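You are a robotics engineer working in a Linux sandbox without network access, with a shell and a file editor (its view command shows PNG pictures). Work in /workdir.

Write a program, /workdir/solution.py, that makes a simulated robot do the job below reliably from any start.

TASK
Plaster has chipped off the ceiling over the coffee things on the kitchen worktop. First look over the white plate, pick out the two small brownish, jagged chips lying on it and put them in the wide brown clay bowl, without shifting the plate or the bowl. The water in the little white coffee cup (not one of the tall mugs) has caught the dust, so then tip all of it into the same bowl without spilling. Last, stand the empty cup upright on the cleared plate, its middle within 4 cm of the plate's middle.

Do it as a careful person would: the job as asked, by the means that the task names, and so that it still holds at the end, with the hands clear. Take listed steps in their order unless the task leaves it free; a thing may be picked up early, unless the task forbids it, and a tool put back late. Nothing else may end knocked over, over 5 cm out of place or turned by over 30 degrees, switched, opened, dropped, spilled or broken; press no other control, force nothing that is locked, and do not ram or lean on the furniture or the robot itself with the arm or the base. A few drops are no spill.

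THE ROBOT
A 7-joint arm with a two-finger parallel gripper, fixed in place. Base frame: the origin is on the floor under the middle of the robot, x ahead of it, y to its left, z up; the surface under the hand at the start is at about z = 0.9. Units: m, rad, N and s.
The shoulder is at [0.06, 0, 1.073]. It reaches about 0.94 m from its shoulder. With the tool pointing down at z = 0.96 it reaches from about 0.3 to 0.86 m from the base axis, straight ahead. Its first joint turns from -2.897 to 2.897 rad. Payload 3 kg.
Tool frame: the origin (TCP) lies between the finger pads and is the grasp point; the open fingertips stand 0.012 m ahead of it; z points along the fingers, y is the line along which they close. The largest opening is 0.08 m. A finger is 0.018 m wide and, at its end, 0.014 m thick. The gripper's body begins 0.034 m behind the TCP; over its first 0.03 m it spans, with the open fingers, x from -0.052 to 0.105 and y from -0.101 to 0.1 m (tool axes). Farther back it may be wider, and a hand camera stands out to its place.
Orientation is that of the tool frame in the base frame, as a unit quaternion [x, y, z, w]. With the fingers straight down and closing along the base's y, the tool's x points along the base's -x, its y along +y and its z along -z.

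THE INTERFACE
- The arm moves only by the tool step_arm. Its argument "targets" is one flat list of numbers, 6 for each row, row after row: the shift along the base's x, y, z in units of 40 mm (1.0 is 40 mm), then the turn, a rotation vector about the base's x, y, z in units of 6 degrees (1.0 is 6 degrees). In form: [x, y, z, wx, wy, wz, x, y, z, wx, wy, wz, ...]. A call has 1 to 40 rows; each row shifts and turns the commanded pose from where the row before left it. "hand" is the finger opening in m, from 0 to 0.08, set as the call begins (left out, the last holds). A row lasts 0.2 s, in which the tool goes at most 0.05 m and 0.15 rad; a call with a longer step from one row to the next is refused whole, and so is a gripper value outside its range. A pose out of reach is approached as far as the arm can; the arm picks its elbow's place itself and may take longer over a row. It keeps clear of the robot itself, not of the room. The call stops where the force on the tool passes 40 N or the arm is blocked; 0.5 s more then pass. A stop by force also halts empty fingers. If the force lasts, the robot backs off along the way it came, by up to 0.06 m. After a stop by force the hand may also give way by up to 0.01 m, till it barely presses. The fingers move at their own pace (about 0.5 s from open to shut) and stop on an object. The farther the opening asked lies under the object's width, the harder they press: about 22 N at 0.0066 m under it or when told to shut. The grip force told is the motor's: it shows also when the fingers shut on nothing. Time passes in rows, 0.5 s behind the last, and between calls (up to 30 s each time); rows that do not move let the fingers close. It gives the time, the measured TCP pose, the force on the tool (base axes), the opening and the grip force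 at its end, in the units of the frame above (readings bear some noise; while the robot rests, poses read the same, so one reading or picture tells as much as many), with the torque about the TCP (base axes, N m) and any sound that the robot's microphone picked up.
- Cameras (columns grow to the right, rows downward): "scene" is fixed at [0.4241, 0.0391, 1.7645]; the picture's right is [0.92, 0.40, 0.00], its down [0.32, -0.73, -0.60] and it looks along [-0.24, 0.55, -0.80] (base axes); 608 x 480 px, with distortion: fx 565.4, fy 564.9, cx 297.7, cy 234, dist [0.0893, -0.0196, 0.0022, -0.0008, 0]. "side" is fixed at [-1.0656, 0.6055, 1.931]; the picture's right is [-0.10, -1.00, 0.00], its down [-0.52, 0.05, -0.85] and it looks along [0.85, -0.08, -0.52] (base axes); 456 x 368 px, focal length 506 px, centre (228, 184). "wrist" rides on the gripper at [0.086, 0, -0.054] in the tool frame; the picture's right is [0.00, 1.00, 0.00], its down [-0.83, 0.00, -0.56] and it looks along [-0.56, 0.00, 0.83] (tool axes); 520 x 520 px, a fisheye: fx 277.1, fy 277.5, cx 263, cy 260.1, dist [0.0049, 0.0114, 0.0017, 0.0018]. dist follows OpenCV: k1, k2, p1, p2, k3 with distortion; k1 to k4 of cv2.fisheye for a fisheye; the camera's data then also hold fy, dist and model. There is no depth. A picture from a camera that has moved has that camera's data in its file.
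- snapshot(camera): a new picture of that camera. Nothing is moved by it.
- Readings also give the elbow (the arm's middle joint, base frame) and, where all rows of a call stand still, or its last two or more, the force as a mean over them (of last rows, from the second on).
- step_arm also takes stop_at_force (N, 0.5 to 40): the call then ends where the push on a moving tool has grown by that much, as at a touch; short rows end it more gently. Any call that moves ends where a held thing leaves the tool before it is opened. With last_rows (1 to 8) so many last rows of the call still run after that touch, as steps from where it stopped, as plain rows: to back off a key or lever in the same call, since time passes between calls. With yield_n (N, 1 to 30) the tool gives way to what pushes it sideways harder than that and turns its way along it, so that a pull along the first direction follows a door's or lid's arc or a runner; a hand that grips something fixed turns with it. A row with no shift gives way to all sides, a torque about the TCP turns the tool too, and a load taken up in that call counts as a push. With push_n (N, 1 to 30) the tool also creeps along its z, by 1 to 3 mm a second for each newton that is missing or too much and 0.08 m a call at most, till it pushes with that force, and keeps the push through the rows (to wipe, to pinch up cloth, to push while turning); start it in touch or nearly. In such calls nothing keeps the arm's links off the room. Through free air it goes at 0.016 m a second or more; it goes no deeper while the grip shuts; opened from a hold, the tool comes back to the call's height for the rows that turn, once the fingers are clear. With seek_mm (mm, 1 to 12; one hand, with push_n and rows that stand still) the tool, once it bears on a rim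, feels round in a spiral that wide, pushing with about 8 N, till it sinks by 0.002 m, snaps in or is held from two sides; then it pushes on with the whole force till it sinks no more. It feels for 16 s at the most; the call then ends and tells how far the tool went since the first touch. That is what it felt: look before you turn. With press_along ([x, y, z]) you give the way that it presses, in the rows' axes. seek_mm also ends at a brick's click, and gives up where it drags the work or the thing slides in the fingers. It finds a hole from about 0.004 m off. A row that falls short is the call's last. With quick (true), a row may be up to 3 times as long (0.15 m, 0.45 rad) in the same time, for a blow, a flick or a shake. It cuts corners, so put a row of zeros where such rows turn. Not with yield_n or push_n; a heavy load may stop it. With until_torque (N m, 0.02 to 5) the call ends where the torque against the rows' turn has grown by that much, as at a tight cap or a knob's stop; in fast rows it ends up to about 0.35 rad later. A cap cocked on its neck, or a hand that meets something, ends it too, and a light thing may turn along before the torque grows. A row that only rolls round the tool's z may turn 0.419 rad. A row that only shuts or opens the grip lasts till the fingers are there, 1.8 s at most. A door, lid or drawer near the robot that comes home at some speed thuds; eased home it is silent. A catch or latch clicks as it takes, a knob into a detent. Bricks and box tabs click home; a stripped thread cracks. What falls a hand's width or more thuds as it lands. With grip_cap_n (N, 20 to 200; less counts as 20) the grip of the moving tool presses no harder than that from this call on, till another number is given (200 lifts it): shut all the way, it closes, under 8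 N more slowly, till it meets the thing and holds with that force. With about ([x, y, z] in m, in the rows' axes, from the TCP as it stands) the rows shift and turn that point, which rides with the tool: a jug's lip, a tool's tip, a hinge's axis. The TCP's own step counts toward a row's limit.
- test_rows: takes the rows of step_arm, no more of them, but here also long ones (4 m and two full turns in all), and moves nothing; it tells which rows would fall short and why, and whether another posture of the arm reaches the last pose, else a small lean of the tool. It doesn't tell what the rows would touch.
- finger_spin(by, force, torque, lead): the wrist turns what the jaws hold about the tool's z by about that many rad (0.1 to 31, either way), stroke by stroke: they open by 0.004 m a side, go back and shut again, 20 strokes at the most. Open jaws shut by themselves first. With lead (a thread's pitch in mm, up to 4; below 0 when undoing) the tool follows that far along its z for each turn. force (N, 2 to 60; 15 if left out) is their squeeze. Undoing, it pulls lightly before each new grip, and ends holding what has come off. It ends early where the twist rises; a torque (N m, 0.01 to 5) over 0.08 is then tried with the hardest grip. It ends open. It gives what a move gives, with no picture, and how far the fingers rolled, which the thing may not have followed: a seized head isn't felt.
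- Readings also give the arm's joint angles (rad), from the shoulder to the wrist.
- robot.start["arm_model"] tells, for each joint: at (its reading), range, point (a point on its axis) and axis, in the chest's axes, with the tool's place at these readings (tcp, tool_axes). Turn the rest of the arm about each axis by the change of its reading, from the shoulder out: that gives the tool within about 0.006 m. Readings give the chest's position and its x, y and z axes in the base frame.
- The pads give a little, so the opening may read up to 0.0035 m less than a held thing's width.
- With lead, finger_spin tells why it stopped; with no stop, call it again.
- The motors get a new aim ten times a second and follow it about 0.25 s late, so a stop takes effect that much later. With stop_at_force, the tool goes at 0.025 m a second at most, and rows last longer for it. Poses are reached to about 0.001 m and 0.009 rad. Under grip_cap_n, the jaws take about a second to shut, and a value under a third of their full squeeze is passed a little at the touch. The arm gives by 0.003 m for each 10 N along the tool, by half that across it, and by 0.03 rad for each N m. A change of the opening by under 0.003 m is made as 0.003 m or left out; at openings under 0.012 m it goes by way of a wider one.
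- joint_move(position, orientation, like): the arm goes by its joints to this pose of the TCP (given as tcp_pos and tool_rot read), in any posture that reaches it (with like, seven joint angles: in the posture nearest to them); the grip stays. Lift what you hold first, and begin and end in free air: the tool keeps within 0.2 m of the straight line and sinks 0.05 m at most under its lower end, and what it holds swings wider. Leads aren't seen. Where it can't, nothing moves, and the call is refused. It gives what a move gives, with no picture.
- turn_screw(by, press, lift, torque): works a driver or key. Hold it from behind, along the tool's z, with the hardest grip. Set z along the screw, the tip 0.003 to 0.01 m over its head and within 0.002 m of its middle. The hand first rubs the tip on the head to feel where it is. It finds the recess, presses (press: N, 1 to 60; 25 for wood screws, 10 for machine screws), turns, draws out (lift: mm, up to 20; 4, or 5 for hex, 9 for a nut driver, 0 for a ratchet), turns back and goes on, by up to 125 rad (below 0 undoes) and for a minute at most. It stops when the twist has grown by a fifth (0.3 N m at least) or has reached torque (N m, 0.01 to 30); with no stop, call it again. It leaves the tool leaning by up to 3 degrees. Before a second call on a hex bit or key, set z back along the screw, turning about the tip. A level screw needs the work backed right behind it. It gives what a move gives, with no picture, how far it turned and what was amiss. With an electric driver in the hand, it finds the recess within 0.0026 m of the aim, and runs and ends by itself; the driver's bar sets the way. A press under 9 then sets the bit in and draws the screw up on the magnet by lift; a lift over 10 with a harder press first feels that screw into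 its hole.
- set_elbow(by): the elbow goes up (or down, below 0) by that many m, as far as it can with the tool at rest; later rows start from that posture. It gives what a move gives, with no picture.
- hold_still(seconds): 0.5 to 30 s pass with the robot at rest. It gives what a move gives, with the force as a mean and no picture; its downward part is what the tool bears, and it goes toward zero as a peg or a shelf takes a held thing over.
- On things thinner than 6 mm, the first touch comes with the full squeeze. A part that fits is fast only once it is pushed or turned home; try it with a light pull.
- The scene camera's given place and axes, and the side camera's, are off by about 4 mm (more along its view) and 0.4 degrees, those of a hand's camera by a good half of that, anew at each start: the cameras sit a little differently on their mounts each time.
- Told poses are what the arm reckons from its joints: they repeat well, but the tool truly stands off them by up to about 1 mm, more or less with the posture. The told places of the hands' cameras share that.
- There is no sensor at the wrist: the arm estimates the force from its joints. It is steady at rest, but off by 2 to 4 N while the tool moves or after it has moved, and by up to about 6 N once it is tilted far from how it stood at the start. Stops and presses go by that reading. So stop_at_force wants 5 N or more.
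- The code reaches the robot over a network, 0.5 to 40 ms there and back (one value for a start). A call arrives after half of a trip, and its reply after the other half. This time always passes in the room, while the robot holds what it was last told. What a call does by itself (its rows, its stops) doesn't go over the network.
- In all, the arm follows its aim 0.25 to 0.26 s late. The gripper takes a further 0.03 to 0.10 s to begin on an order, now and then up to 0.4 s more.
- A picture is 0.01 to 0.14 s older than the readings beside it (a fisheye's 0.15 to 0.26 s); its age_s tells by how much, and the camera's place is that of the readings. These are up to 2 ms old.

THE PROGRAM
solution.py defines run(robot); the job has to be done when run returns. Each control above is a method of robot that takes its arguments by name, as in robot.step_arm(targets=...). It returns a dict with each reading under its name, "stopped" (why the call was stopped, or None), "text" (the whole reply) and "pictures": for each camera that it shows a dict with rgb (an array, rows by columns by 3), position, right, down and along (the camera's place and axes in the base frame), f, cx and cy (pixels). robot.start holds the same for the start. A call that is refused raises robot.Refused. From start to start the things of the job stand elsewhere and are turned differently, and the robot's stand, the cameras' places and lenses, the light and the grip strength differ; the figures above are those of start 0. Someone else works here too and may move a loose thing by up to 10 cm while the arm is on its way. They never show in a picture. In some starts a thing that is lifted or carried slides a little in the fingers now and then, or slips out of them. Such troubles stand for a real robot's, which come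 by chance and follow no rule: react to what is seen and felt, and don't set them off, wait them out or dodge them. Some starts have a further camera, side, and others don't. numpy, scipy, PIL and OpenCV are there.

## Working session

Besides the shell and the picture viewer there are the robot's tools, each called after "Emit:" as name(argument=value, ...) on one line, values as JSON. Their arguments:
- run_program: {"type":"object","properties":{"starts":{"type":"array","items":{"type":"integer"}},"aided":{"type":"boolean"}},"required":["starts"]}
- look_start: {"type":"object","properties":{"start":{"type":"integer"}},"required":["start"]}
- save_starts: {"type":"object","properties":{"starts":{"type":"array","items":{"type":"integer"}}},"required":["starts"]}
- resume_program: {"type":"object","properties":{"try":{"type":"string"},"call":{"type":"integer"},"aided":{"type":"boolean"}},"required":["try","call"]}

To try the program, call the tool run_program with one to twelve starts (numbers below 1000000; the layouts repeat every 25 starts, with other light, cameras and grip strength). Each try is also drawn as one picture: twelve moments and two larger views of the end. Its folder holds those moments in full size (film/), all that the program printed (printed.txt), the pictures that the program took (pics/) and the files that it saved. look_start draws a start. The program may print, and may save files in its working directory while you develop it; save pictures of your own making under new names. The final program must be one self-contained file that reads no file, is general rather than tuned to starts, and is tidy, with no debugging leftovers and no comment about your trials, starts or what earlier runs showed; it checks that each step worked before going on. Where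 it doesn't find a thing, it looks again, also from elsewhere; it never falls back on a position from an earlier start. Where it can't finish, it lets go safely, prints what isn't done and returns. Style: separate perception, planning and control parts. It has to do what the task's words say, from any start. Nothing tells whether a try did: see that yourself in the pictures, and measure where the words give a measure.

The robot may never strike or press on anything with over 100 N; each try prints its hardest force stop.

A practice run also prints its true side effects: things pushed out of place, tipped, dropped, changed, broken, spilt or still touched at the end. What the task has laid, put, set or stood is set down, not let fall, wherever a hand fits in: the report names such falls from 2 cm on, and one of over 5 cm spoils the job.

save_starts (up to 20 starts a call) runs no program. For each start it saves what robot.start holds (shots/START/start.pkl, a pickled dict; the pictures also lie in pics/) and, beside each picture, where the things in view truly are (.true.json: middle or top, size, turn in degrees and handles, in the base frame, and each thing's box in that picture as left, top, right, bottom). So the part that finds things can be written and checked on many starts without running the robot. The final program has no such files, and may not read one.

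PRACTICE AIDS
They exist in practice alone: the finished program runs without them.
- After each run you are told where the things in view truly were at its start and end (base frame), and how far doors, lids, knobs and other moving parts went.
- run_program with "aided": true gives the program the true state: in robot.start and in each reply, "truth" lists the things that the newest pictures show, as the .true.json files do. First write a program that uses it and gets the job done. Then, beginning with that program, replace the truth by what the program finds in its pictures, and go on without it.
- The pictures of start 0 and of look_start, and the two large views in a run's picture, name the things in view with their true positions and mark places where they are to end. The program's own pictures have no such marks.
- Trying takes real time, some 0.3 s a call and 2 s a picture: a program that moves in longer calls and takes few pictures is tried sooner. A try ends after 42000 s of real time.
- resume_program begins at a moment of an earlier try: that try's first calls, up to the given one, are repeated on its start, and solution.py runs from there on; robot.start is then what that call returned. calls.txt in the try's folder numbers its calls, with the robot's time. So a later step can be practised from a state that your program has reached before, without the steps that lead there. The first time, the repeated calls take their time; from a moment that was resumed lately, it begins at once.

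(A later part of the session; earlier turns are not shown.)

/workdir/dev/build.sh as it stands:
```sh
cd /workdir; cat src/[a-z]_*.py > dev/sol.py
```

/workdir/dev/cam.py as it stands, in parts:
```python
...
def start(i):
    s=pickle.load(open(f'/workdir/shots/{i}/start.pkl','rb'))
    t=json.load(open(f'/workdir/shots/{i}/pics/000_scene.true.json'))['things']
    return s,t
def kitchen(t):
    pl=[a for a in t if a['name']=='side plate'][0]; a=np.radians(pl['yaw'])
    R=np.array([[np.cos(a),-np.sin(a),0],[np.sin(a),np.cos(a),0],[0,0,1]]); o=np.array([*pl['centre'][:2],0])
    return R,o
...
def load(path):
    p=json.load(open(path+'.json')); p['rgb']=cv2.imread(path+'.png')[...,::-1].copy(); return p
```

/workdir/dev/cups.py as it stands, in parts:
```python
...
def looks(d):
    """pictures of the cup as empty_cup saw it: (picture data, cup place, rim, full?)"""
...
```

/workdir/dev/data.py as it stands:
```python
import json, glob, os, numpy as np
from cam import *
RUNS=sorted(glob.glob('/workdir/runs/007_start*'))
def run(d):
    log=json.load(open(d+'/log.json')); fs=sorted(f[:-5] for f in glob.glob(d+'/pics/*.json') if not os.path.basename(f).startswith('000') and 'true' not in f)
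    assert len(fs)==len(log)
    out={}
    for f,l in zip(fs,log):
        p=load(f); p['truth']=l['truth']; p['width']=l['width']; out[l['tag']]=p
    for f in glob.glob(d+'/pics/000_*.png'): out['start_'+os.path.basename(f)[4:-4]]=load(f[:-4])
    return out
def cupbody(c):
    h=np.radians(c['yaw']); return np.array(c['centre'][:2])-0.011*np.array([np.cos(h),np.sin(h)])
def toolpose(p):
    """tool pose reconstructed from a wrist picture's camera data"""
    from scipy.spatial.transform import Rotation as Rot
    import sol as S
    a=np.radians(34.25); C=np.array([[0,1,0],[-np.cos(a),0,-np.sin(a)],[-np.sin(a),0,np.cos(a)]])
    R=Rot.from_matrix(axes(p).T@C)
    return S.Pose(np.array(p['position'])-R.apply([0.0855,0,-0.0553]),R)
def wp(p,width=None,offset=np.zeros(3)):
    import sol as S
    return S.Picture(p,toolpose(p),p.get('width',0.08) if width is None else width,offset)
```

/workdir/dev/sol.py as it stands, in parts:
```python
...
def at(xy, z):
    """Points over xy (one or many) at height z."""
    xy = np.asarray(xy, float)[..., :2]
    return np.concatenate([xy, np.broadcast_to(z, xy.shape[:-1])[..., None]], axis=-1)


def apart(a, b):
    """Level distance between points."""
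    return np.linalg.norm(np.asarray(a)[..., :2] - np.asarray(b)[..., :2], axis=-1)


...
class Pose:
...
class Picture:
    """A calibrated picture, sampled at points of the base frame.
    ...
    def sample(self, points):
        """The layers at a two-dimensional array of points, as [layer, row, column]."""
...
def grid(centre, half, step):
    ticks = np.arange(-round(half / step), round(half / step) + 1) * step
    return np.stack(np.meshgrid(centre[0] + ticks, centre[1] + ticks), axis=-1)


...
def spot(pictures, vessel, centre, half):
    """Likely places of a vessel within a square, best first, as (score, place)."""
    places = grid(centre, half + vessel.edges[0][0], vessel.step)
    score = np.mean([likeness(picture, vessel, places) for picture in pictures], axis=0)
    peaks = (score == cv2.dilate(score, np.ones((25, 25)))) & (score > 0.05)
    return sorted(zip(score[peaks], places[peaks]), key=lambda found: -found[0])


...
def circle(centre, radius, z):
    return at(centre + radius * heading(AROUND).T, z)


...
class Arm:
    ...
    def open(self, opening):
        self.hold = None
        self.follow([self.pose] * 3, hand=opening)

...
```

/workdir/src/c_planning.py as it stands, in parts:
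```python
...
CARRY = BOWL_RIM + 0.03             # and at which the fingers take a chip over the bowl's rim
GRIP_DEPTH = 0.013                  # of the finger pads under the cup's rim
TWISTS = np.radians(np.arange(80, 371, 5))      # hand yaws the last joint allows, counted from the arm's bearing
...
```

```bash
cd /workdir; cat dev/t6.py dev/sum.py dev/lg.sh dev/cups.py; ls runs | tr '\n' ' '; ls runs/018_start412; grep -h EVENT runs/01[78]*/log.txt | cut -c1-40 | sort | uniq -c
```

```text
import sol as S, time
from cam import *
from data import cupbody
S.log=lambda *a:None
OB=[(0.117,0.27,.039,.994),(-0.045,0.335,.039,.994),(-0.13,0.37,.039,.994),(0.045,0.37,.039,.994),(-0.185,0.285,.027,.966),(0.245,0.30,.06,1.10)]
for i in range(25):
    s,t=start(i); R,o=kitchen(t); g=lambda n:[a for a in t if a['name']==n]
    L=S.Layout(); L.place=dict(plate=o[:2],bowl=np.array(g('clay bowl')[0]['centre'][:2]),cup=cupbody(g('coffee cup')[0]))
    L.add_others(np.concatenate([S.circle((R@[x,y,0]+o)[:2],r,z)[::4] for x,y,r,z in OB]))
    now=S.plan_plate_views(o[:2])[1]; t0=time.time()
    rel=S.plan_release([],now,L)[0]; rel2=S.plan_release([S.Chip(rel.position[:2],None)],now,L)[0]
    gr=S.plan_cup_grasps(np.radians(g('coffee cup')[0]['yaw']),now,L)[0]; lean=S.hand_angles(gr)[1]
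    ps=S.plan_pours(lean,L)
    print(i,'rel z %.3f %.3f d %.3f lean %d'%(rel.position[2],rel2.position[2],S.apart(rel.position,rel2.position),np.degrees(S.hand_angles(rel2)[1])),'cup tw %d lean %d gap %.3f'%(np.degrees(S.twist(gr)),round(np.degrees(lean)),S.clearance(gr,L.obstacles(without=(S.CUP,)))),'pours',[int(round(np.degrees(S.twist(p[0])))) for p in ps[:4]],len(S.plan_route(S.overhead(gr),S.overhead(ps[0][0]),L)),'%.1fs'%(time.time()-t0))
import sys,glob,re
for d in sorted(glob.glob('/workdir/runs/%s_start*'%sys.argv[1])):
    L=open(d+'/log.txt').read().replace('np.float64','').replace('array','').splitlines(); o=[]
    for l in L:
        if l.startswith('EVENT'): o.append('**'+l[6:70]+'**')
        elif l.startswith('touch'): o.append('t'+l[6:])
        elif l.startswith('set down'): o.append('sd'+l[9:])
        elif l.startswith('water'): w=l.split(); o.append('w%.2f/%.3f'%(float(w[1]),float(w[-1])))
        elif l.startswith('pour twist'): w=l.split(); o.append('p%d#%s,%.3f'%(float(w[2]),w[3],float(w[-1])))
        elif l.startswith('handle'): w=l.split(); o.append('h%.2f,tw%d,g%.3f'%(float(w[2]),float(w[-3]),float(w[-1])))
        elif l.startswith('low') and 'None' in l: o.append('!'+l[:9])
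        elif 'passed its limit' in l or 'blocked' in l: o.append('FORCE')
    print(d.split('start')[1],' '.join(o))
# compact log view: lg.sh RUN_DIR
sed -e 's/ q \[[^]]*\]//; s/ el \[[^]]*\]//; s/stopped in row \([0-9]*\): the force on the tool changed.*/TOUCH r\1/; s/stopped in row \([0-9]*\): the force on the tool passed.*/FORCE r\1/; s/array//g; s/np.float64//g; s/\([0-9]\.[0-9]\{4\}\)[0-9]*/\1/g' $1/log.txt | cut -c1-200
import sol as S, glob, sys, re
from cam import *
from data import wp
S.log=lambda *a:None
def looks(d):
    """pictures of the cup as empty_cup saw it: (picture data, cup place, rim, full?)"""
    L=open(d+'/log.txt').read().splitlines(); fs=sorted(glob.glob(d+'/pics/*wrist.json')); out=[]
    ps=[load(f[:-5]) for f in fs]; tp=np.array([wp(p).tool.position for p in ps])
    off=np.array(re.findall(r'-?\d+\.\d*',[l for l in L if l.startswith('offset')][0]),float)
    for i,l in enumerate(L):
        if l.startswith('water'):
            c=np.array(re.findall(r'-?\d+\.\d*',L[i-1].split('[')[1].split(']')[0]),float)
            t=np.array(re.findall(r'-?\d+\.\d*',L[i-2].split('[')[1].split(']')[0]),float)
            k=np.linalg.norm(tp-t,axis=1).argmin(); onp=float(l.split()[-1])<0.05
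            out.append((ps[k],off,c,0.96 if onp else 0.952,not onp))
    return out,ps
if __name__=='__main__':
    cols=[]
    for d in sorted(glob.glob('../runs/%s_start*'%sys.argv[1])):
        o,ps=looks(d); col=[]
        for p,off,c,rim,full in (o[0],o[-1]):
            u,v=wp(p,0.08,off).project(S.at(c,rim)).astype(int)
            col.append(cv2.resize(p['rgb'][v-85:v+85,u-85:u+85],(300,300),interpolation=cv2.INTER_CUBIC))
        col.append(cv2.resize(ps[-1]['rgb'][20:440,50:470],(300,300),interpolation=cv2.INTER_AREA))
        cols.append(np.vstack(col))
    cv2.imwrite('../v/a.png',np.hstack(cols)[...,::-1])
003_start0 004_start0 005_start16 006_start16 007_start100 007_start102 007_start103 007_start107 007_start108 007_start109 007_start111 007_start115 007_start118 007_start121 007_start122 007_start124 008_start200 008_start216 009_start216 010_start216 011_start216 012_start216 013_start16 013_start20 013_start4 013_start6 014_start4 015_start300 015_start316 015_start324 016_start0 016_start13 016_start23 016_start5 017_start300 017_start305 017_start316 017_start324 018_start401 018_start402 018_start403 018_start404 018_start406 018_start407 018_start408 018_start409 018_start410 018_start411 018_start412 018_start413 019_start404 020_start407 021_start404 022_start407 023_start407 024_start404 025_start0 025_start13 025_start412 calls.txt
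film
film.png
log.txt
pics
printed.txt
solution.py
      2 EVENT chip missed
      1 EVENT chip slipped [0.3696 0.5253 0.9913
      1 EVENT chip slipped [0.5434 0.5357 0.9604
      2 EVENT cup slipped
      1 EVENT stray [0.0397 0.4804] []
      1 EVENT stray [0.1342 0.3983] []
```

```bash
cd /workdir; cat dev/p_common.py dev/p8.py; grep -A40 '^handle' runs/018_start413/log.txt | cut -c1-190 | sed 's/ q \[.*el \[[^]]*\]//'
```

```text
def setup(robot):
    job = Job(robot); arm = job.arm
    job.search(PLATE); job.search(BOWL); job.search(CUP)
    arm.move(plan_survey(job.layout.place['plate'])[-1])
    pair = []
    for pose in plan_plate_views(job.layout.place["plate"]):
        arm.move(pose); pair.append(arm.picture())
    arm.camera_offset = camera_offset(pair, job.layout.place["plate"])
    job.sight(arm.picture(), PLATE)
    job.plain = plate_colour(pair[1], job.layout.place["plate"])
    return job, arm

def note(*values):
    with open("note.txt", "a") as file, np.printoptions(precision=4, suppress=True, linewidth=250):
        print(*values, file=file)

def touch(arm, xy, yaw, opening, top=0.936):
    arm.follow([Pose(at(arm.pose.position, max(top, arm.pose.position[2])), arm.pose.rotation)])
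    arm.move(hand_pose(at(xy, top), yaw), hand=opening)
    arm.follow([hand_pose(at(xy, z), yaw) for z in [0.932, *np.arange(0.928, 0.914, -0.001)]], stop_at_force=5)
    return arm.pose.position[2]

def long_axis(chip):
    a = np.radians(np.arange(0, 180, 5)); return a[np.argmin([np.ptp(chip.outline @ heading(x + np.pi / 2)) for x in a])]

def trials(robot, count, close, shift=0.0):
    job, arm = setup(robot); plate = job.layout.place['plate']; rng = np.random.default_rng(1)
    for trial in range(count):
        arm.travel(hand_pose(at(plate + [0.03, 0], TRAVEL), np.pi))
        pic = arm.picture()
        chips = sorted(find_chips(pic, job.plain, plate, 0.09, WELL_FLOOR), key=lambda c: pic.sample(at(c.centre, 0.91)[None, None])[LIGHT][0, 0])
        dark = trial % 3 != 2
        chip = chips[0] if dark else chips[-1]
        yaw = np.pi + wrap(2 * long_axis(chip)) / 2 + (0.25 if trial == 0 else 0)
        width = np.ptp(chip.outline @ heading(yaw + np.pi / 2))
        centre = chip.centre + shift * heading(yaw)
        arm.move(hand_pose(at(centre, 0.935), yaw), hand=0.024)
        arm.lower(hand_pose(at(centre, 0.916), yaw), creep=0.009)
        z = arm.pose.position[2]
        out = close(arm, width)
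        stop = arm.follow([arm.pose.shifted(0.004 * k * UP) for k in (1, 2, 3, 4, 5)] + [arm.pose.shifted(0.02 * UP)] * 3)
        note(trial, 'dark' if dark else 'tan', (chip.centre - plate) * 1000, round(np.degrees(yaw)), f'vis {width:.4f} z {z:.4f}', out, 'lifted', arm.opening, arm.reading['gripper_force'])
        if arm.opening > 0.002:
            back = plate + np.array([0.022, 0.012]) * (1 if dark else -1)
            arm.move(hand_pose(at(back, 0.94), np.pi)); arm.move(hand_pose(at(back, 0.926), np.pi))
        arm.open(0.024)

def why(arm):
    s = arm.reading['stopped'] or ''
    return 'F' if 'passed' in s else 'L' if 'left' in s else ''

def run(robot):
    arm = Arm(robot); out = []
    st = lambda tag: out.append(f"{tag} t{arm.reading['time']:.1f} z{arm.pose.position[2]:.3f} w{arm.opening:.4f} g{arm.reading['gripper_force']} {(arm.reading['stopped'] or '')[:22]}")
    top = arm.pose
    arm.follow([top.shifted(-UP * d) for d in np.linspace(0, 0.04 + DEEPER, 17)[1:]], stop_at_force=5); st('down')
    arm.grip(FORCE, 0.05); st('grip')
    try:
        arm.rise(); st('rise')
        here = arm.pose; yaw, lean, _ = hand_angles(here); sign = 1 if twist(here) < 3.5 else -1
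        far = hand_pose(here.position + [0.186, 0.038, 0], yaw + sign * 2.2, lean)
        arm.move(far, gently=True); st('far')
        arm.move(here, gently=True); st('back')
    except Slipped:
        st('SLIP')
    print(FORCE, DEEPER, '; '.join(out))
handle 204.0 0.34365370329469447 grasp [207.1655  12.      -0.    ] twist 115.0 gap 0.03629517649348758
  rows 5 [0.038, 0.5892, 1.0298] err [ 0.3  0.5 -0.2] F [0.3, 0.1, -0.6] w 0.0796 0.0 
measure cup 0.68 [0.0376 0.588 ] 0.031 1.0
  rows 4 [0.0379, 0.5884, 0.9797] err [ 0.2 -0.3  0.7] F [-1.3, -0.4, 0.9] w 0.0796 0.0 
measure cup 0.6 [0.0374 0.5883] 0.0311 1.0
low check (array([0.0374, 0.5883]), np.float64(0.031098484646967017)) [0.0377 0.5887 0.939 ]
  rows 16 [0.0376, 0.5886, 0.9387] err [-0.1 -0.1 -0.3] F [-0.7, 0.6, 2.1] w 0.0796 0.0 
  rows 6 [0.0376, 0.5886, 0.9386] err [ 0.   0.  -0.1] F [-0.7, 0.7, 2.0] w 0.0575 24.9 
  rows 9 [0.0381, 0.5882, 1.0304] err [ 0.5 -0.4  0.4] F [-1.1, 0.0, -1.5] w 0.0575 25.2 
  rows 30 [0.4394, 0.5213, 1.0299] err [-0.7  0.1 -0.1] F [-0.1, -0.4, -0.7] w 0.0575 24.1 
measure bowl 0.18 [0.4853 0.5023] 0.0977 0.6
pour twist 91.01501305182107 0 [np.float64(0.988), np.float64(0.981), np.float64(0.975), np.float64(0.973), np.float64(0.98), np.float64(0.987), np.float64(0.997), np.float64(1.025), np.floa
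  rows 3 [0.4403, 0.5218, 1.0305] err [0.2 0.6 0.5] F [0.0, -0.3, -1.1] w 0.0575 24.5 
  rows 5 [0.4404, 0.5207, 0.988] err [ 0.3 -0.5 -0. ] F [-0.6, -0.2, -0.2] w 0.0575 24.7 
measure bowl 0.08 [0.4859 0.5019] 0.0986 0.5
  rows 75 [0.4454, 0.5185, 0.9838] err [0.2 0.9 0.4] F [-1.1, -0.4, -1.2] w 0.0575 24.3 
  rows 75 [0.4703, 0.5002, 1.0963] err [0.3 0.  0.3] F [-3.5, 0.3, -3.3] w 0.0575 24.3 
tipped 
  rows 3 [0.4697, 0.5008, 1.0958] err [-0.3  0.6 -0.2] F [-3.4, 0.0, -3.2] w 0.0575 24.2 
  rows 26 [0.4394, 0.5205, 0.9881] err [-0.7 -0.7  0.1] F [-1.0, -0.1, -1.6] w 0.0575 23.7 
  rows 5 [0.4397, 0.5204, 1.0303] err [ 0.3 -0.1  0.3] F [0.4, -0.1, -2.1] w 0.0574 24.1 
  rows 16 [0.2503, 0.4872, 1.0306] err [0.2 0.4 0.6] F [0.6, -0.2, -1.0] w 0.0574 24.2 
measure plate 0.63 [0.2114 0.4816] 0.0951 0.78
  rows 5 [0.2115, 0.4816, 1.0298] err [ 0.1  0.  -0.2] F [1.2, 0.0, -0.1] w 0.0574 24.2 
  rows 5 [0.2113, 0.4814, 0.9869] err [-0.1 -0.2 -0.1] F [-1.4, -0.5, 1.6] w 0.0574 23.6 
measure plate 0.66 [0.2107 0.4814] 0.0956 0.82
low plate (array([0.2107, 0.4814]), np.float64(0.095593557325378)) [0.2114 0.4816 0.947 ]
  rows 28 [0.2115, 0.4817, 0.9465] err [ 0.1  0.1 11.5] F [-1.2, -0.6, 1.0] w 0.0574 24.1 stopped in row 20: 
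set down -0.5
  rows 3 [0.2115, 0.4817, 0.9465] err [0. 0. 0.] F [-1.0, -0.3, 0.3] w 0.08 0.1 
  rows 8 [0.2117, 0.4816, 1.0305] err [ 0.2 -0.1  0.5] F [-0.6, -0.5, -0.5] w 0.08 0.1 
  rows 5 [0.261, 0.488, 1.0295] err [ 0.1 -0.1 -0.5] F [-1.7, -0.3, -0.9] w 0.08 0.0 
measure cup 0.6 [0.2114 0.4809] 0.0304 0.91
water 0.0010245901639344263 off plate 0.0006253453730787554
  rows 11 [0.4999, 0.5046, 1.0302] err [-0.8  0.2  0.2] F [-0.9, 0.7, -1.2] w 0.08 0.0 
measure bowl 0.36 [0.4835 0.5031] 0.098 0.92
bowl 
```

```bash
cd /workdir; sed -i 's/^GRIP_DEPTH = 0.013 /GRIP_DEPTH = 0.023 /' src/c_planning.py; sh dev/build.sh; cd dev; python3 t6.py; cd ..; for d in runs/018_start4*; do echo -n "$d "; sed -n '/^handle/,/^set down/p' $d/log.txt | grep -o 'w 0.05[0-9]* [0-9.]*' | awk '{printf "%s/%s ", substr($2,4), int($3)}'; echo; done
```

```text
0 rel z 0.931 0.931 d 0.025 lean 0 cup tw 320 lean 18 gap 0.013 pours [116, 91, 81, 101] 1 0.7s
1 rel z 0.931 0.931 d 0.025 lean 0 cup tw 115 lean 12 gap 0.026 pours [91, 81, 101, 91] 1 0.8s
2 rel z 0.931 0.931 d 0.025 lean 0 cup tw 220 lean 12 gap 0.026 pours [91, 81, 91, 81] 1 0.7s
3 rel z 0.931 0.931 d 0.025 lean 0 cup tw 215 lean 12 gap 0.026 pours [91, 81, 91, 81] 1 0.8s
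4 rel z 0.931 0.931 d 0.025 lean 0 cup tw 100 lean 12 gap 0.026 pours [132, 91, 81, 101] 1 0.8s
5 rel z 0.931 0.931 d 0.017 lean 0 cup tw 305 lean 12 gap 0.026 pours [82, 92, 82, 91] 1 0.9s
6 rel z 0.931 0.931 d 0.025 lean 0 cup tw 340 lean 12 gap 0.026 pours [91, 81, 91, 81] 1 0.8s
7 rel z 0.931 0.931 d 0.025 lean 0 cup tw 279 lean 12 gap 0.026 pours [132, 91, 81, 101] 1 0.9s
8 rel z 0.931 0.931 d 0.025 lean 0 cup tw 345 lean 0 gap 0.025 pours [91, 81, 101, 91] 1 1.5s
9 rel z 0.931 0.931 d 0.025 lean 0 cup tw 164 lean 12 gap 0.026 pours [132, 91, 81, 101] 1 0.8s
10 rel z 0.931 0.931 d 0.025 lean 0 cup tw 145 lean 12 gap 0.026 pours [91, 81, 101, 91] 1 0.8s
11 rel z 0.931 0.931 d 0.025 lean 0 cup tw 159 lean 12 gap 0.026 pours [91, 81, 101, 91] 1 0.8s
12 rel z 0.931 0.931 d 0.025 lean 0 cup tw 210 lean 12 gap 0.026 pours [91, 81, 91, 81] 1 0.8s
13 rel z 0.931 0.931 d 0.025 lean 0 cup tw 115 lean 12 gap 0.026 pours [91, 81, 101, 116] 1 0.8s
14 rel z 0.931 0.931 d 0.025 lean 0 cup tw 250 lean 12 gap 0.026 pours [132, 91, 81, 101] 1 0.8s
15 rel z 0.931 0.931 d 0.025 lean 0 cup tw 115 lean 12 gap 0.026 pours [91, 81, 101, 116] 1 0.8s
16 rel z 0.931 0.931 d 0.025 lean 0 cup tw 280 lean 12 gap 0.026 pours [82, 92, 82, 91] 1 0.8s
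17 rel z 0.931 0.931 d 0.025 lean 0 cup tw 105 lean 12 gap 0.026 pours [91, 81, 101, 116] 1 0.8s
18 rel z 0.931 0.931 d 0.025 lean 0 cup tw 330 lean 12 gap 0.026 pours [91, 81, 101, 91] 1 0.8s
19 rel z 0.931 0.931 d 0.025 lean 0 cup tw 335 lean 12 gap 0.026 pours [132, 91, 81, 101] 1 0.8s
20 rel z 0.931 0.931 d 0.025 lean 0 cup tw 115 lean 12 gap 0.026 pours [91, 81, 101, 91] 1 0.8s
21 rel z 0.931 0.931 d 0.025 lean 0 cup tw 220 lean 12 gap 0.026 pours [132, 91, 81, 101] 1 0.8s
22 rel z 0.931 0.931 d 0.025 lean 0 cup tw 165 lean 12 gap 0.026 pours [91, 81, 91, 81] 1 0.8s
23 rel z 0.931 0.931 d 0.025 lean 0 cup tw 115 lean 12 gap 0.026 pours [132, 91, 81, 101] 1 0.8s
24 rel z 0.931 0.931 d 0.018 lean 0 cup tw 115 lean 12 gap 0.026 pours [82, 91, 82, 283] 1 0.8s
runs/018_start401 
runs/018_start402 597/25 597/25 597/25 597/25 597/25 597/24 597/25 597/25 597/24 597/25 597/25 597/24 597/25 597/24 
runs/018_start403 588/30 588/30 588/30 588/30 588/30 588/30 588/30 588/29 588/29 588/29 588/29 588/29 588/30 588/29 588/29 
runs/018_start404 
runs/018_start406 599/28 599/28 599/28 599/28 599/28 599/29 599/28 599/28 599/29 599/28 599/28 599/28 599/28 599/28 599/28 
runs/018_start407 582/28 582/27 
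runs/018_start408 598/25 598/26 598/26 598/25 598/26 598/25 598/26 598/25 598/25 598/25 598/25 598/25 598/25 598/25 598/24 
runs/018_start409 578/24 578/24 578/24 578/25 578/24 578/24 578/24 578/24 578/23 578/24 578/24 578/23 578/24 578/24 
runs/018_start410 585/32 585/32 585/31 585/32 585/31 585/31 585/31 585/31 585/32 585/31 585/31 585/31 585/31 582/31 
runs/018_start411 595/32 595/32 595/31 595/31 595/32 595/31 595/32 595/32 594/31 594/31 594/32 594/31 594/31 594/31 
runs/018_start412 579/20 579/20 579/21 579/20 579/20 579/21 579/21 579/21 579/21 579/21 579/19 579/20 579/20 576/20 576/20 576/20 576/20 
runs/018_start413 575/24 575/25 575/24 575/24 575/24 575/24 575/24 575/24 575/23 574/24 574/24 574/24 574/23 574/24 
```

```bash
cd /workdir/dev; python3 cups.py 018; python3 - <<'E'
import cv2
a=cv2.imread('/workdir/v/a.png'); a=a[:600]; h=a.shape[1]//2
import numpy as np
cv2.imwrite('/workdir/v/a.png',cv2.resize(np.vstack([a[:,:h],a[:,h:]]),None,fx=.75,fy=.75,interpolation=cv2.INTER_AREA))
E
```

```text
(no output)
```

View /workdir/v/a.png

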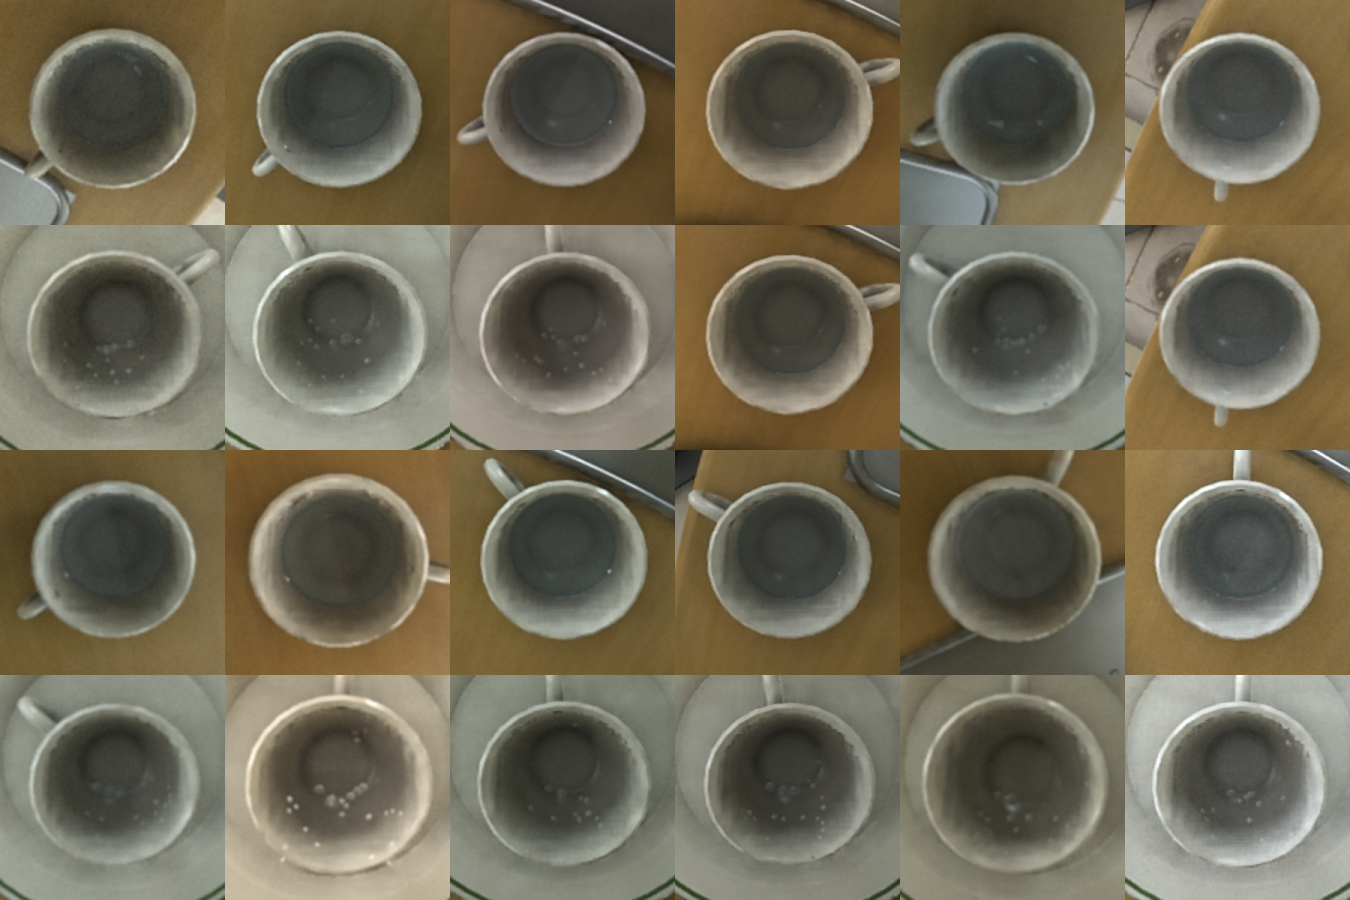

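```bash
cd /workdir/dev; cat > t7.py <<'E'
import sol as S, glob
from cups import *
S.log=lambda *a:None
for d in sorted(glob.glob('../runs/01[78]_start*')):
    o,ps=looks(d); row=[]
    for p,off,c,rim,full in (o[0],o[-1]):
        P=wp(p,0.08,off)
        g=S.grid(c,0.014,0.001); L=P.sample(S.at(g,rim-0.04)); m=S.apart(g,c)<0.014
        ring=lambda r,z:P.sample(S.circle(c,r,z)[None])[:,0]
        a=ring(0.029,rim); b=ring(0.026,rim-0.009)
        f=lambda k:np.median(L[k][m])
        row.append('%s rim %.3f wall %.3f | red %.3f %.3f'%('F' if full else 'e',f(1)-np.median(a[1]),f(1)-np.median(b[1]),f(2)-np.median(a[2]),f(2)-np.median(b[2])))
    print(d[-3:],'   '.join(row))
E
python3 t7.py
```

```text
300 F rim -0.045 wall -0.078 | red -0.036 -0.045   e rim 0.042 wall -0.004 | red 0.011 0.002
305 F rim -0.039 wall -0.079 | red -0.023 -0.028   e rim 0.049 wall -0.006 | red 0.009 -0.002
316 F rim -0.010 wall -0.075 | red -0.015 -0.029   e rim 0.032 wall -0.012 | red 0.008 -0.002
324 F rim -0.021 wall -0.073 | red -0.021 -0.028   e rim 0.038 wall -0.011 | red 0.009 -0.001
401 F rim -0.031 wall -0.068 | red -0.020 -0.026   e rim 0.033 wall -0.024 | red 0.006 -0.004
402 F rim -0.059 wall -0.090 | red -0.039 -0.040   e rim 0.053 wall 0.008 | red 0.011 0.002
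403 F rim -0.050 wall -0.097 | red -0.031 -0.040   e rim 0.058 wall -0.003 | red 0.018 0.001
404 F rim -0.027 wall -0.059 | red -0.021 -0.027   F rim -0.027 wall -0.059 | red -0.021 -0.027
406 F rim -0.050 wall -0.081 | red -0.023 -0.028   e rim 0.029 wall -0.017 | red 0.002 -0.004
407 F rim -0.028 wall -0.044 | red -0.028 -0.022   F rim -0.028 wall -0.044 | red -0.028 -0.022
408 F rim -0.052 wall -0.105 | red -0.041 -0.049   e rim 0.041 wall -0.007 | red 0.006 0.000
409 F rim -0.014 wall -0.103 | red -0.016 -0.040   e rim 0.034 wall -0.002 | red 0.010 -0.002
410 F rim -0.039 wall -0.077 | red -0.036 -0.043   e rim 0.052 wall 0.003 | red 0.009 0.000
411 F rim -0.042 wall -0.061 | red -0.029 -0.029   e rim 0.039 wall -0.006 | red 0.008 0.001
412 F rim -0.080 wall -0.120 | red -0.033 -0.044   e rim 0.068 wall 0.025 | red 0.016 0.005
413 F rim -0.052 wall -0.077 | red -0.037 -0.040   e rim 0.032 wall -0.017 | red 0.006 -0.002
```

```bash
cd /workdir/dev; cat data.py; sed -n 1,200p cam.py | grep -n "def " ; cat > t8.py <<'E'
import sol as S, pickle
from cam import *
from data import cupbody
S.log=lambda *a:None
for i in range(0,40):
    s,t=start(i); R,o=kitchen(t); g=lambda n:[a for a in t if a['name']==n]
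    c=cupbody(g('coffee cup')[0]); row=[]
    st=pickle.load(open('/workdir/shots/%d/start.pkl'%i,'rb'))
    for cam,p in st['pictures'].items():
        P=S.Picture(p) if cam!='wrist' else S.Picture(p,S.Pose(np.array(st['tcp_pos']),S.Rotation.from_quat(st['tool_rot'])))
        f=[(a,b) for a,b in S.spot([P],S.CUP,S.SHOULDER,0.85) if 0.3<S.apart(b,S.SHOULDER)<0.9]
        tr=max([a for a,b in f if S.apart(b,c)<0.02],default=0); rv=max([(a,tuple(b)) for a,b in f if S.apart(b,c)>0.02],default=(0,(0,0)))
        k=R.T@(np.r_[rv[1],0]-o)
        row.append('%s %.2f/%.2f(%.2f,%.2f)'%(cam[:2],tr,rv[0],k[0],k[1]))
    print(i,'sh %.2f %.2f'%tuple((R.T@(S.SHOULDER-o))[:2]),*row)
E
python3 t8.py
```

```text
import json, glob, os, numpy as np
from cam import *
RUNS=sorted(glob.glob('/workdir/runs/007_start*'))
def run(d):
    log=json.load(open(d+'/log.json')); fs=sorted(f[:-5] for f in glob.glob(d+'/pics/*.json') if not os.path.basename(f).startswith('000') and 'true' not in f)
    assert len(fs)==len(log)
    out={}
    for f,l in zip(fs,log):
        p=load(f); p['truth']=l['truth']; p['width']=l['width']; out[l['tag']]=p
    for f in glob.glob(d+'/pics/000_*.png'): out['start_'+os.path.basename(f)[4:-4]]=load(f[:-4])
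    return out
def cupbody(c):
    h=np.radians(c['yaw']); return np.array(c['centre'][:2])-0.011*np.array([np.cos(h),np.sin(h)])
def toolpose(p):
    """tool pose reconstructed from a wrist picture's camera data"""
    from scipy.spatial.transform import Rotation as Rot
    import sol as S
    a=np.radians(34.25); C=np.array([[0,1,0],[-np.cos(a),0,-np.sin(a)],[-np.sin(a),0,np.cos(a)]])
    R=Rot.from_matrix(axes(p).T@C)
    return S.Pose(np.array(p['position'])-R.apply([0.0855,0,-0.0553]),R)
def wp(p,width=None,offset=np.zeros(3)):
    import sol as S
    return S.Picture(p,toolpose(p),p.get('width',0.08) if width is None else width,offset)
2:def axes(p): return np.array([p['right'],p['down'],p['along']],float)
3:def project(p,P):
15:def ray(p,uv):
20:def start(i):
24:def kitchen(t):
28:def ortho(p,z,x0,x1,y0,y1,res,R=np.eye(3),o=np.zeros(3)):
32:def load(path):
0 sh -0.15 -0.53 sc 0.56/0.16(0.12,0.23) wr 0.17/0.23(-0.37,-0.29) si 0.36/0.19(-0.44,-0.45)
1 sh -0.10 -0.58 sc 0.66/0.19(0.66,-0.40) wr 0.73/0.24(-0.29,-0.30) si 0.63/0.21(-0.34,-0.06)
2 sh -0.20 -0.53 sc 0.57/0.16(-0.61,0.21) wr 0.58/0.19(-0.06,-0.20) si 0.55/0.20(-0.06,0.30)
3 sh -0.20 -0.53 sc 0.66/0.20(0.09,0.27) wr 0.00/0.16(0.18,-0.58) si 0.63/0.21(0.12,0.30)
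4 sh -0.20 -0.48 sc 0.71/0.19(0.10,0.26) wr 0.00/0.19(0.29,-0.48) si 0.48/0.15(0.31,-0.24)
5 sh -0.20 -0.53 sc 0.38/0.17(0.32,-0.61) wr 0.00/0.18(0.29,-0.21) si 0.22/0.17(-0.66,0.20)
6 sh -0.10 -0.58 sc 0.70/0.21(0.10,0.26) wr 0.00/0.16(0.46,-0.58) si 0.44/0.18(-0.42,-0.35)
7 sh -0.15 -0.53 sc 0.65/0.19(0.41,-0.62) wr 0.69/0.17(-0.05,0.30) si 0.51/0.16(0.36,-0.28)
8 sh -0.20 -0.58 sc 0.52/0.18(0.06,-0.28) wr 0.00/0.17(-0.29,0.26) si 0.50/0.18(0.27,-0.19)
9 sh -0.15 -0.58 sc 0.69/0.18(-0.15,-0.18) wr 0.56/0.21(0.16,-0.45) si 0.48/0.17(-0.34,-0.26)
10 sh -0.20 -0.53 sc 0.44/0.18(0.13,0.24) wr 0.67/0.17(0.27,-0.19) si 0.59/0.18(0.09,0.26)
11 sh -0.20 -0.58 sc 0.58/0.17(0.32,-0.22) wr 0.56/0.24(-0.43,-0.28) si 0.57/0.18(0.64,-0.61)
12 sh -0.15 -0.53 sc 0.61/0.18(0.24,-0.61) wr 0.00/0.16(0.30,-0.22) si 0.35/0.16(-0.61,0.19)
13 sh -0.15 -0.48 sc 0.63/0.19(0.25,-0.34) wr 0.67/0.20(-0.04,0.29) si 0.38/0.24(-0.52,-0.23)
14 sh -0.15 -0.53 sc 0.60/0.19(0.25,-0.19) wr 0.71/0.18(-0.31,-0.27) si 0.53/0.17(0.32,-0.22)
15 sh -0.12 -0.49 sc 0.63/0.19(0.39,-0.62) wr 0.63/0.18(-0.04,0.30) si 0.43/0.17(-0.64,0.16)
16 sh -0.15 -0.58 sc 0.62/0.18(0.24,-0.20) wr 0.00/0.18(0.28,-0.19) si 0.47/0.16(-0.38,-0.24)
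17 sh -0.10 -0.53 sc 0.64/0.20(0.38,-0.61) wr 0.00/0.18(0.14,-0.31) si 0.44/0.24(-0.49,-0.32)
18 sh -0.20 -0.53 sc 0.67/0.24(0.10,0.27) wr 0.00/0.18(0.07,-0.18) si 0.69/0.21(-0.25,-0.06)
19 sh -0.20 -0.48 sc 0.68/0.19(0.39,-0.61) wr 0.00/0.16(-0.05,-0.21) si 0.48/0.15(-0.74,-0.00)
20 sh -0.15 -0.48 sc 0.71/0.25(-0.49,-0.07) wr 0.66/0.18(-0.37,-0.20) si 0.31/0.20(0.14,0.23)
21 sh -0.15 -0.48 sc 0.70/0.20(0.26,-0.45) wr 0.00/0.20(0.17,-0.40) si 0.38/0.18(-0.66,0.21)
22 sh -0.20 -0.58 sc 0.48/0.17(-0.61,0.22) wr 0.63/0.17(0.26,-0.58) si 0.47/0.19(0.39,-0.62)
23 sh -0.12 -0.44 sc 0.60/0.19(-0.07,0.40) wr 0.71/0.20(-0.04,0.29) si 0.58/0.21(-0.24,0.44)
24 sh -0.22 -0.54 sc 0.58/0.18(0.00,-0.19) wr 0.70/0.19(0.13,-0.48) si 0.46/0.17(-0.67,0.21)
25 sh -0.15 -0.53 sc 0.57/0.16(-0.14,-0.22) wr 0.57/0.19(0.07,-0.22) si 0.38/0.19(0.38,-0.63)
26 sh -0.10 -0.58 sc 0.70/0.20(0.40,-0.63) wr 0.00/0.19(0.34,-0.61) si 0.45/0.17(-0.43,-0.21)
27 sh -0.20 -0.53 sc 0.49/0.19(0.24,-0.34) wr 0.00/0.17(0.56,-0.58) si 0.38/0.18(-0.09,0.15)
28 sh -0.20 -0.53 sc 0.51/0.16(0.13,0.23) wr 0.64/0.22(-0.40,-0.25) si 0.41/0.19(-0.49,-0.19)
29 sh -0.20 -0.48 sc 0.50/0.19(-0.50,-0.25) wr 0.69/0.16(-0.17,0.38) si 0.61/0.18(0.18,0.31)
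30 sh -0.20 -0.53 sc 0.51/0.17(-0.66,0.21) wr 0.55/0.19(-0.38,-0.27) si 0.67/0.17(0.31,-0.47)
31 sh -0.10 -0.58 sc 0.65/0.18(0.68,-0.19) wr 0.61/0.19(-0.26,-0.22) si 0.48/0.16(-0.75,-0.03)
32 sh -0.15 -0.53 sc 0.71/0.20(0.41,-0.62) wr 0.19/0.18(0.16,-0.51) si 0.51/0.28(-0.45,-0.34)
33 sh -0.20 -0.58 sc 0.63/0.18(0.27,-0.19) wr 0.50/0.15(0.27,-0.20) si 0.36/0.20(0.26,-0.49)
34 sh -0.15 -0.58 sc 0.57/0.19(0.25,-0.61) wr 0.00/0.16(0.16,-0.50) si 0.45/0.17(0.62,-0.59)
35 sh -0.20 -0.53 sc 0.63/0.18(0.09,0.27) wr 0.59/0.19(0.27,-0.20) si 0.69/0.19(0.31,-0.19)
36 sh -0.20 -0.58 sc 0.70/0.20(0.41,-0.62) wr 0.00/0.17(-0.04,-0.23) si 0.33/0.17(0.09,0.27)
37 sh -0.15 -0.53 sc 0.70/0.21(0.10,0.26) wr 0.70/0.19(-0.04,0.29) si 0.54/0.17(-0.02,0.32)
38 sh -0.15 -0.48 sc 0.57/0.26(-0.09,0.40) wr 0.00/0.15(0.18,-0.54) si 0.56/0.25(-0.53,0.33)
39 sh -0.15 -0.53 sc 0.66/0.19(0.39,-0.59) wr 0.00/0.19(0.04,0.34) si 0.50/0.21(-0.45,-0.31)
```

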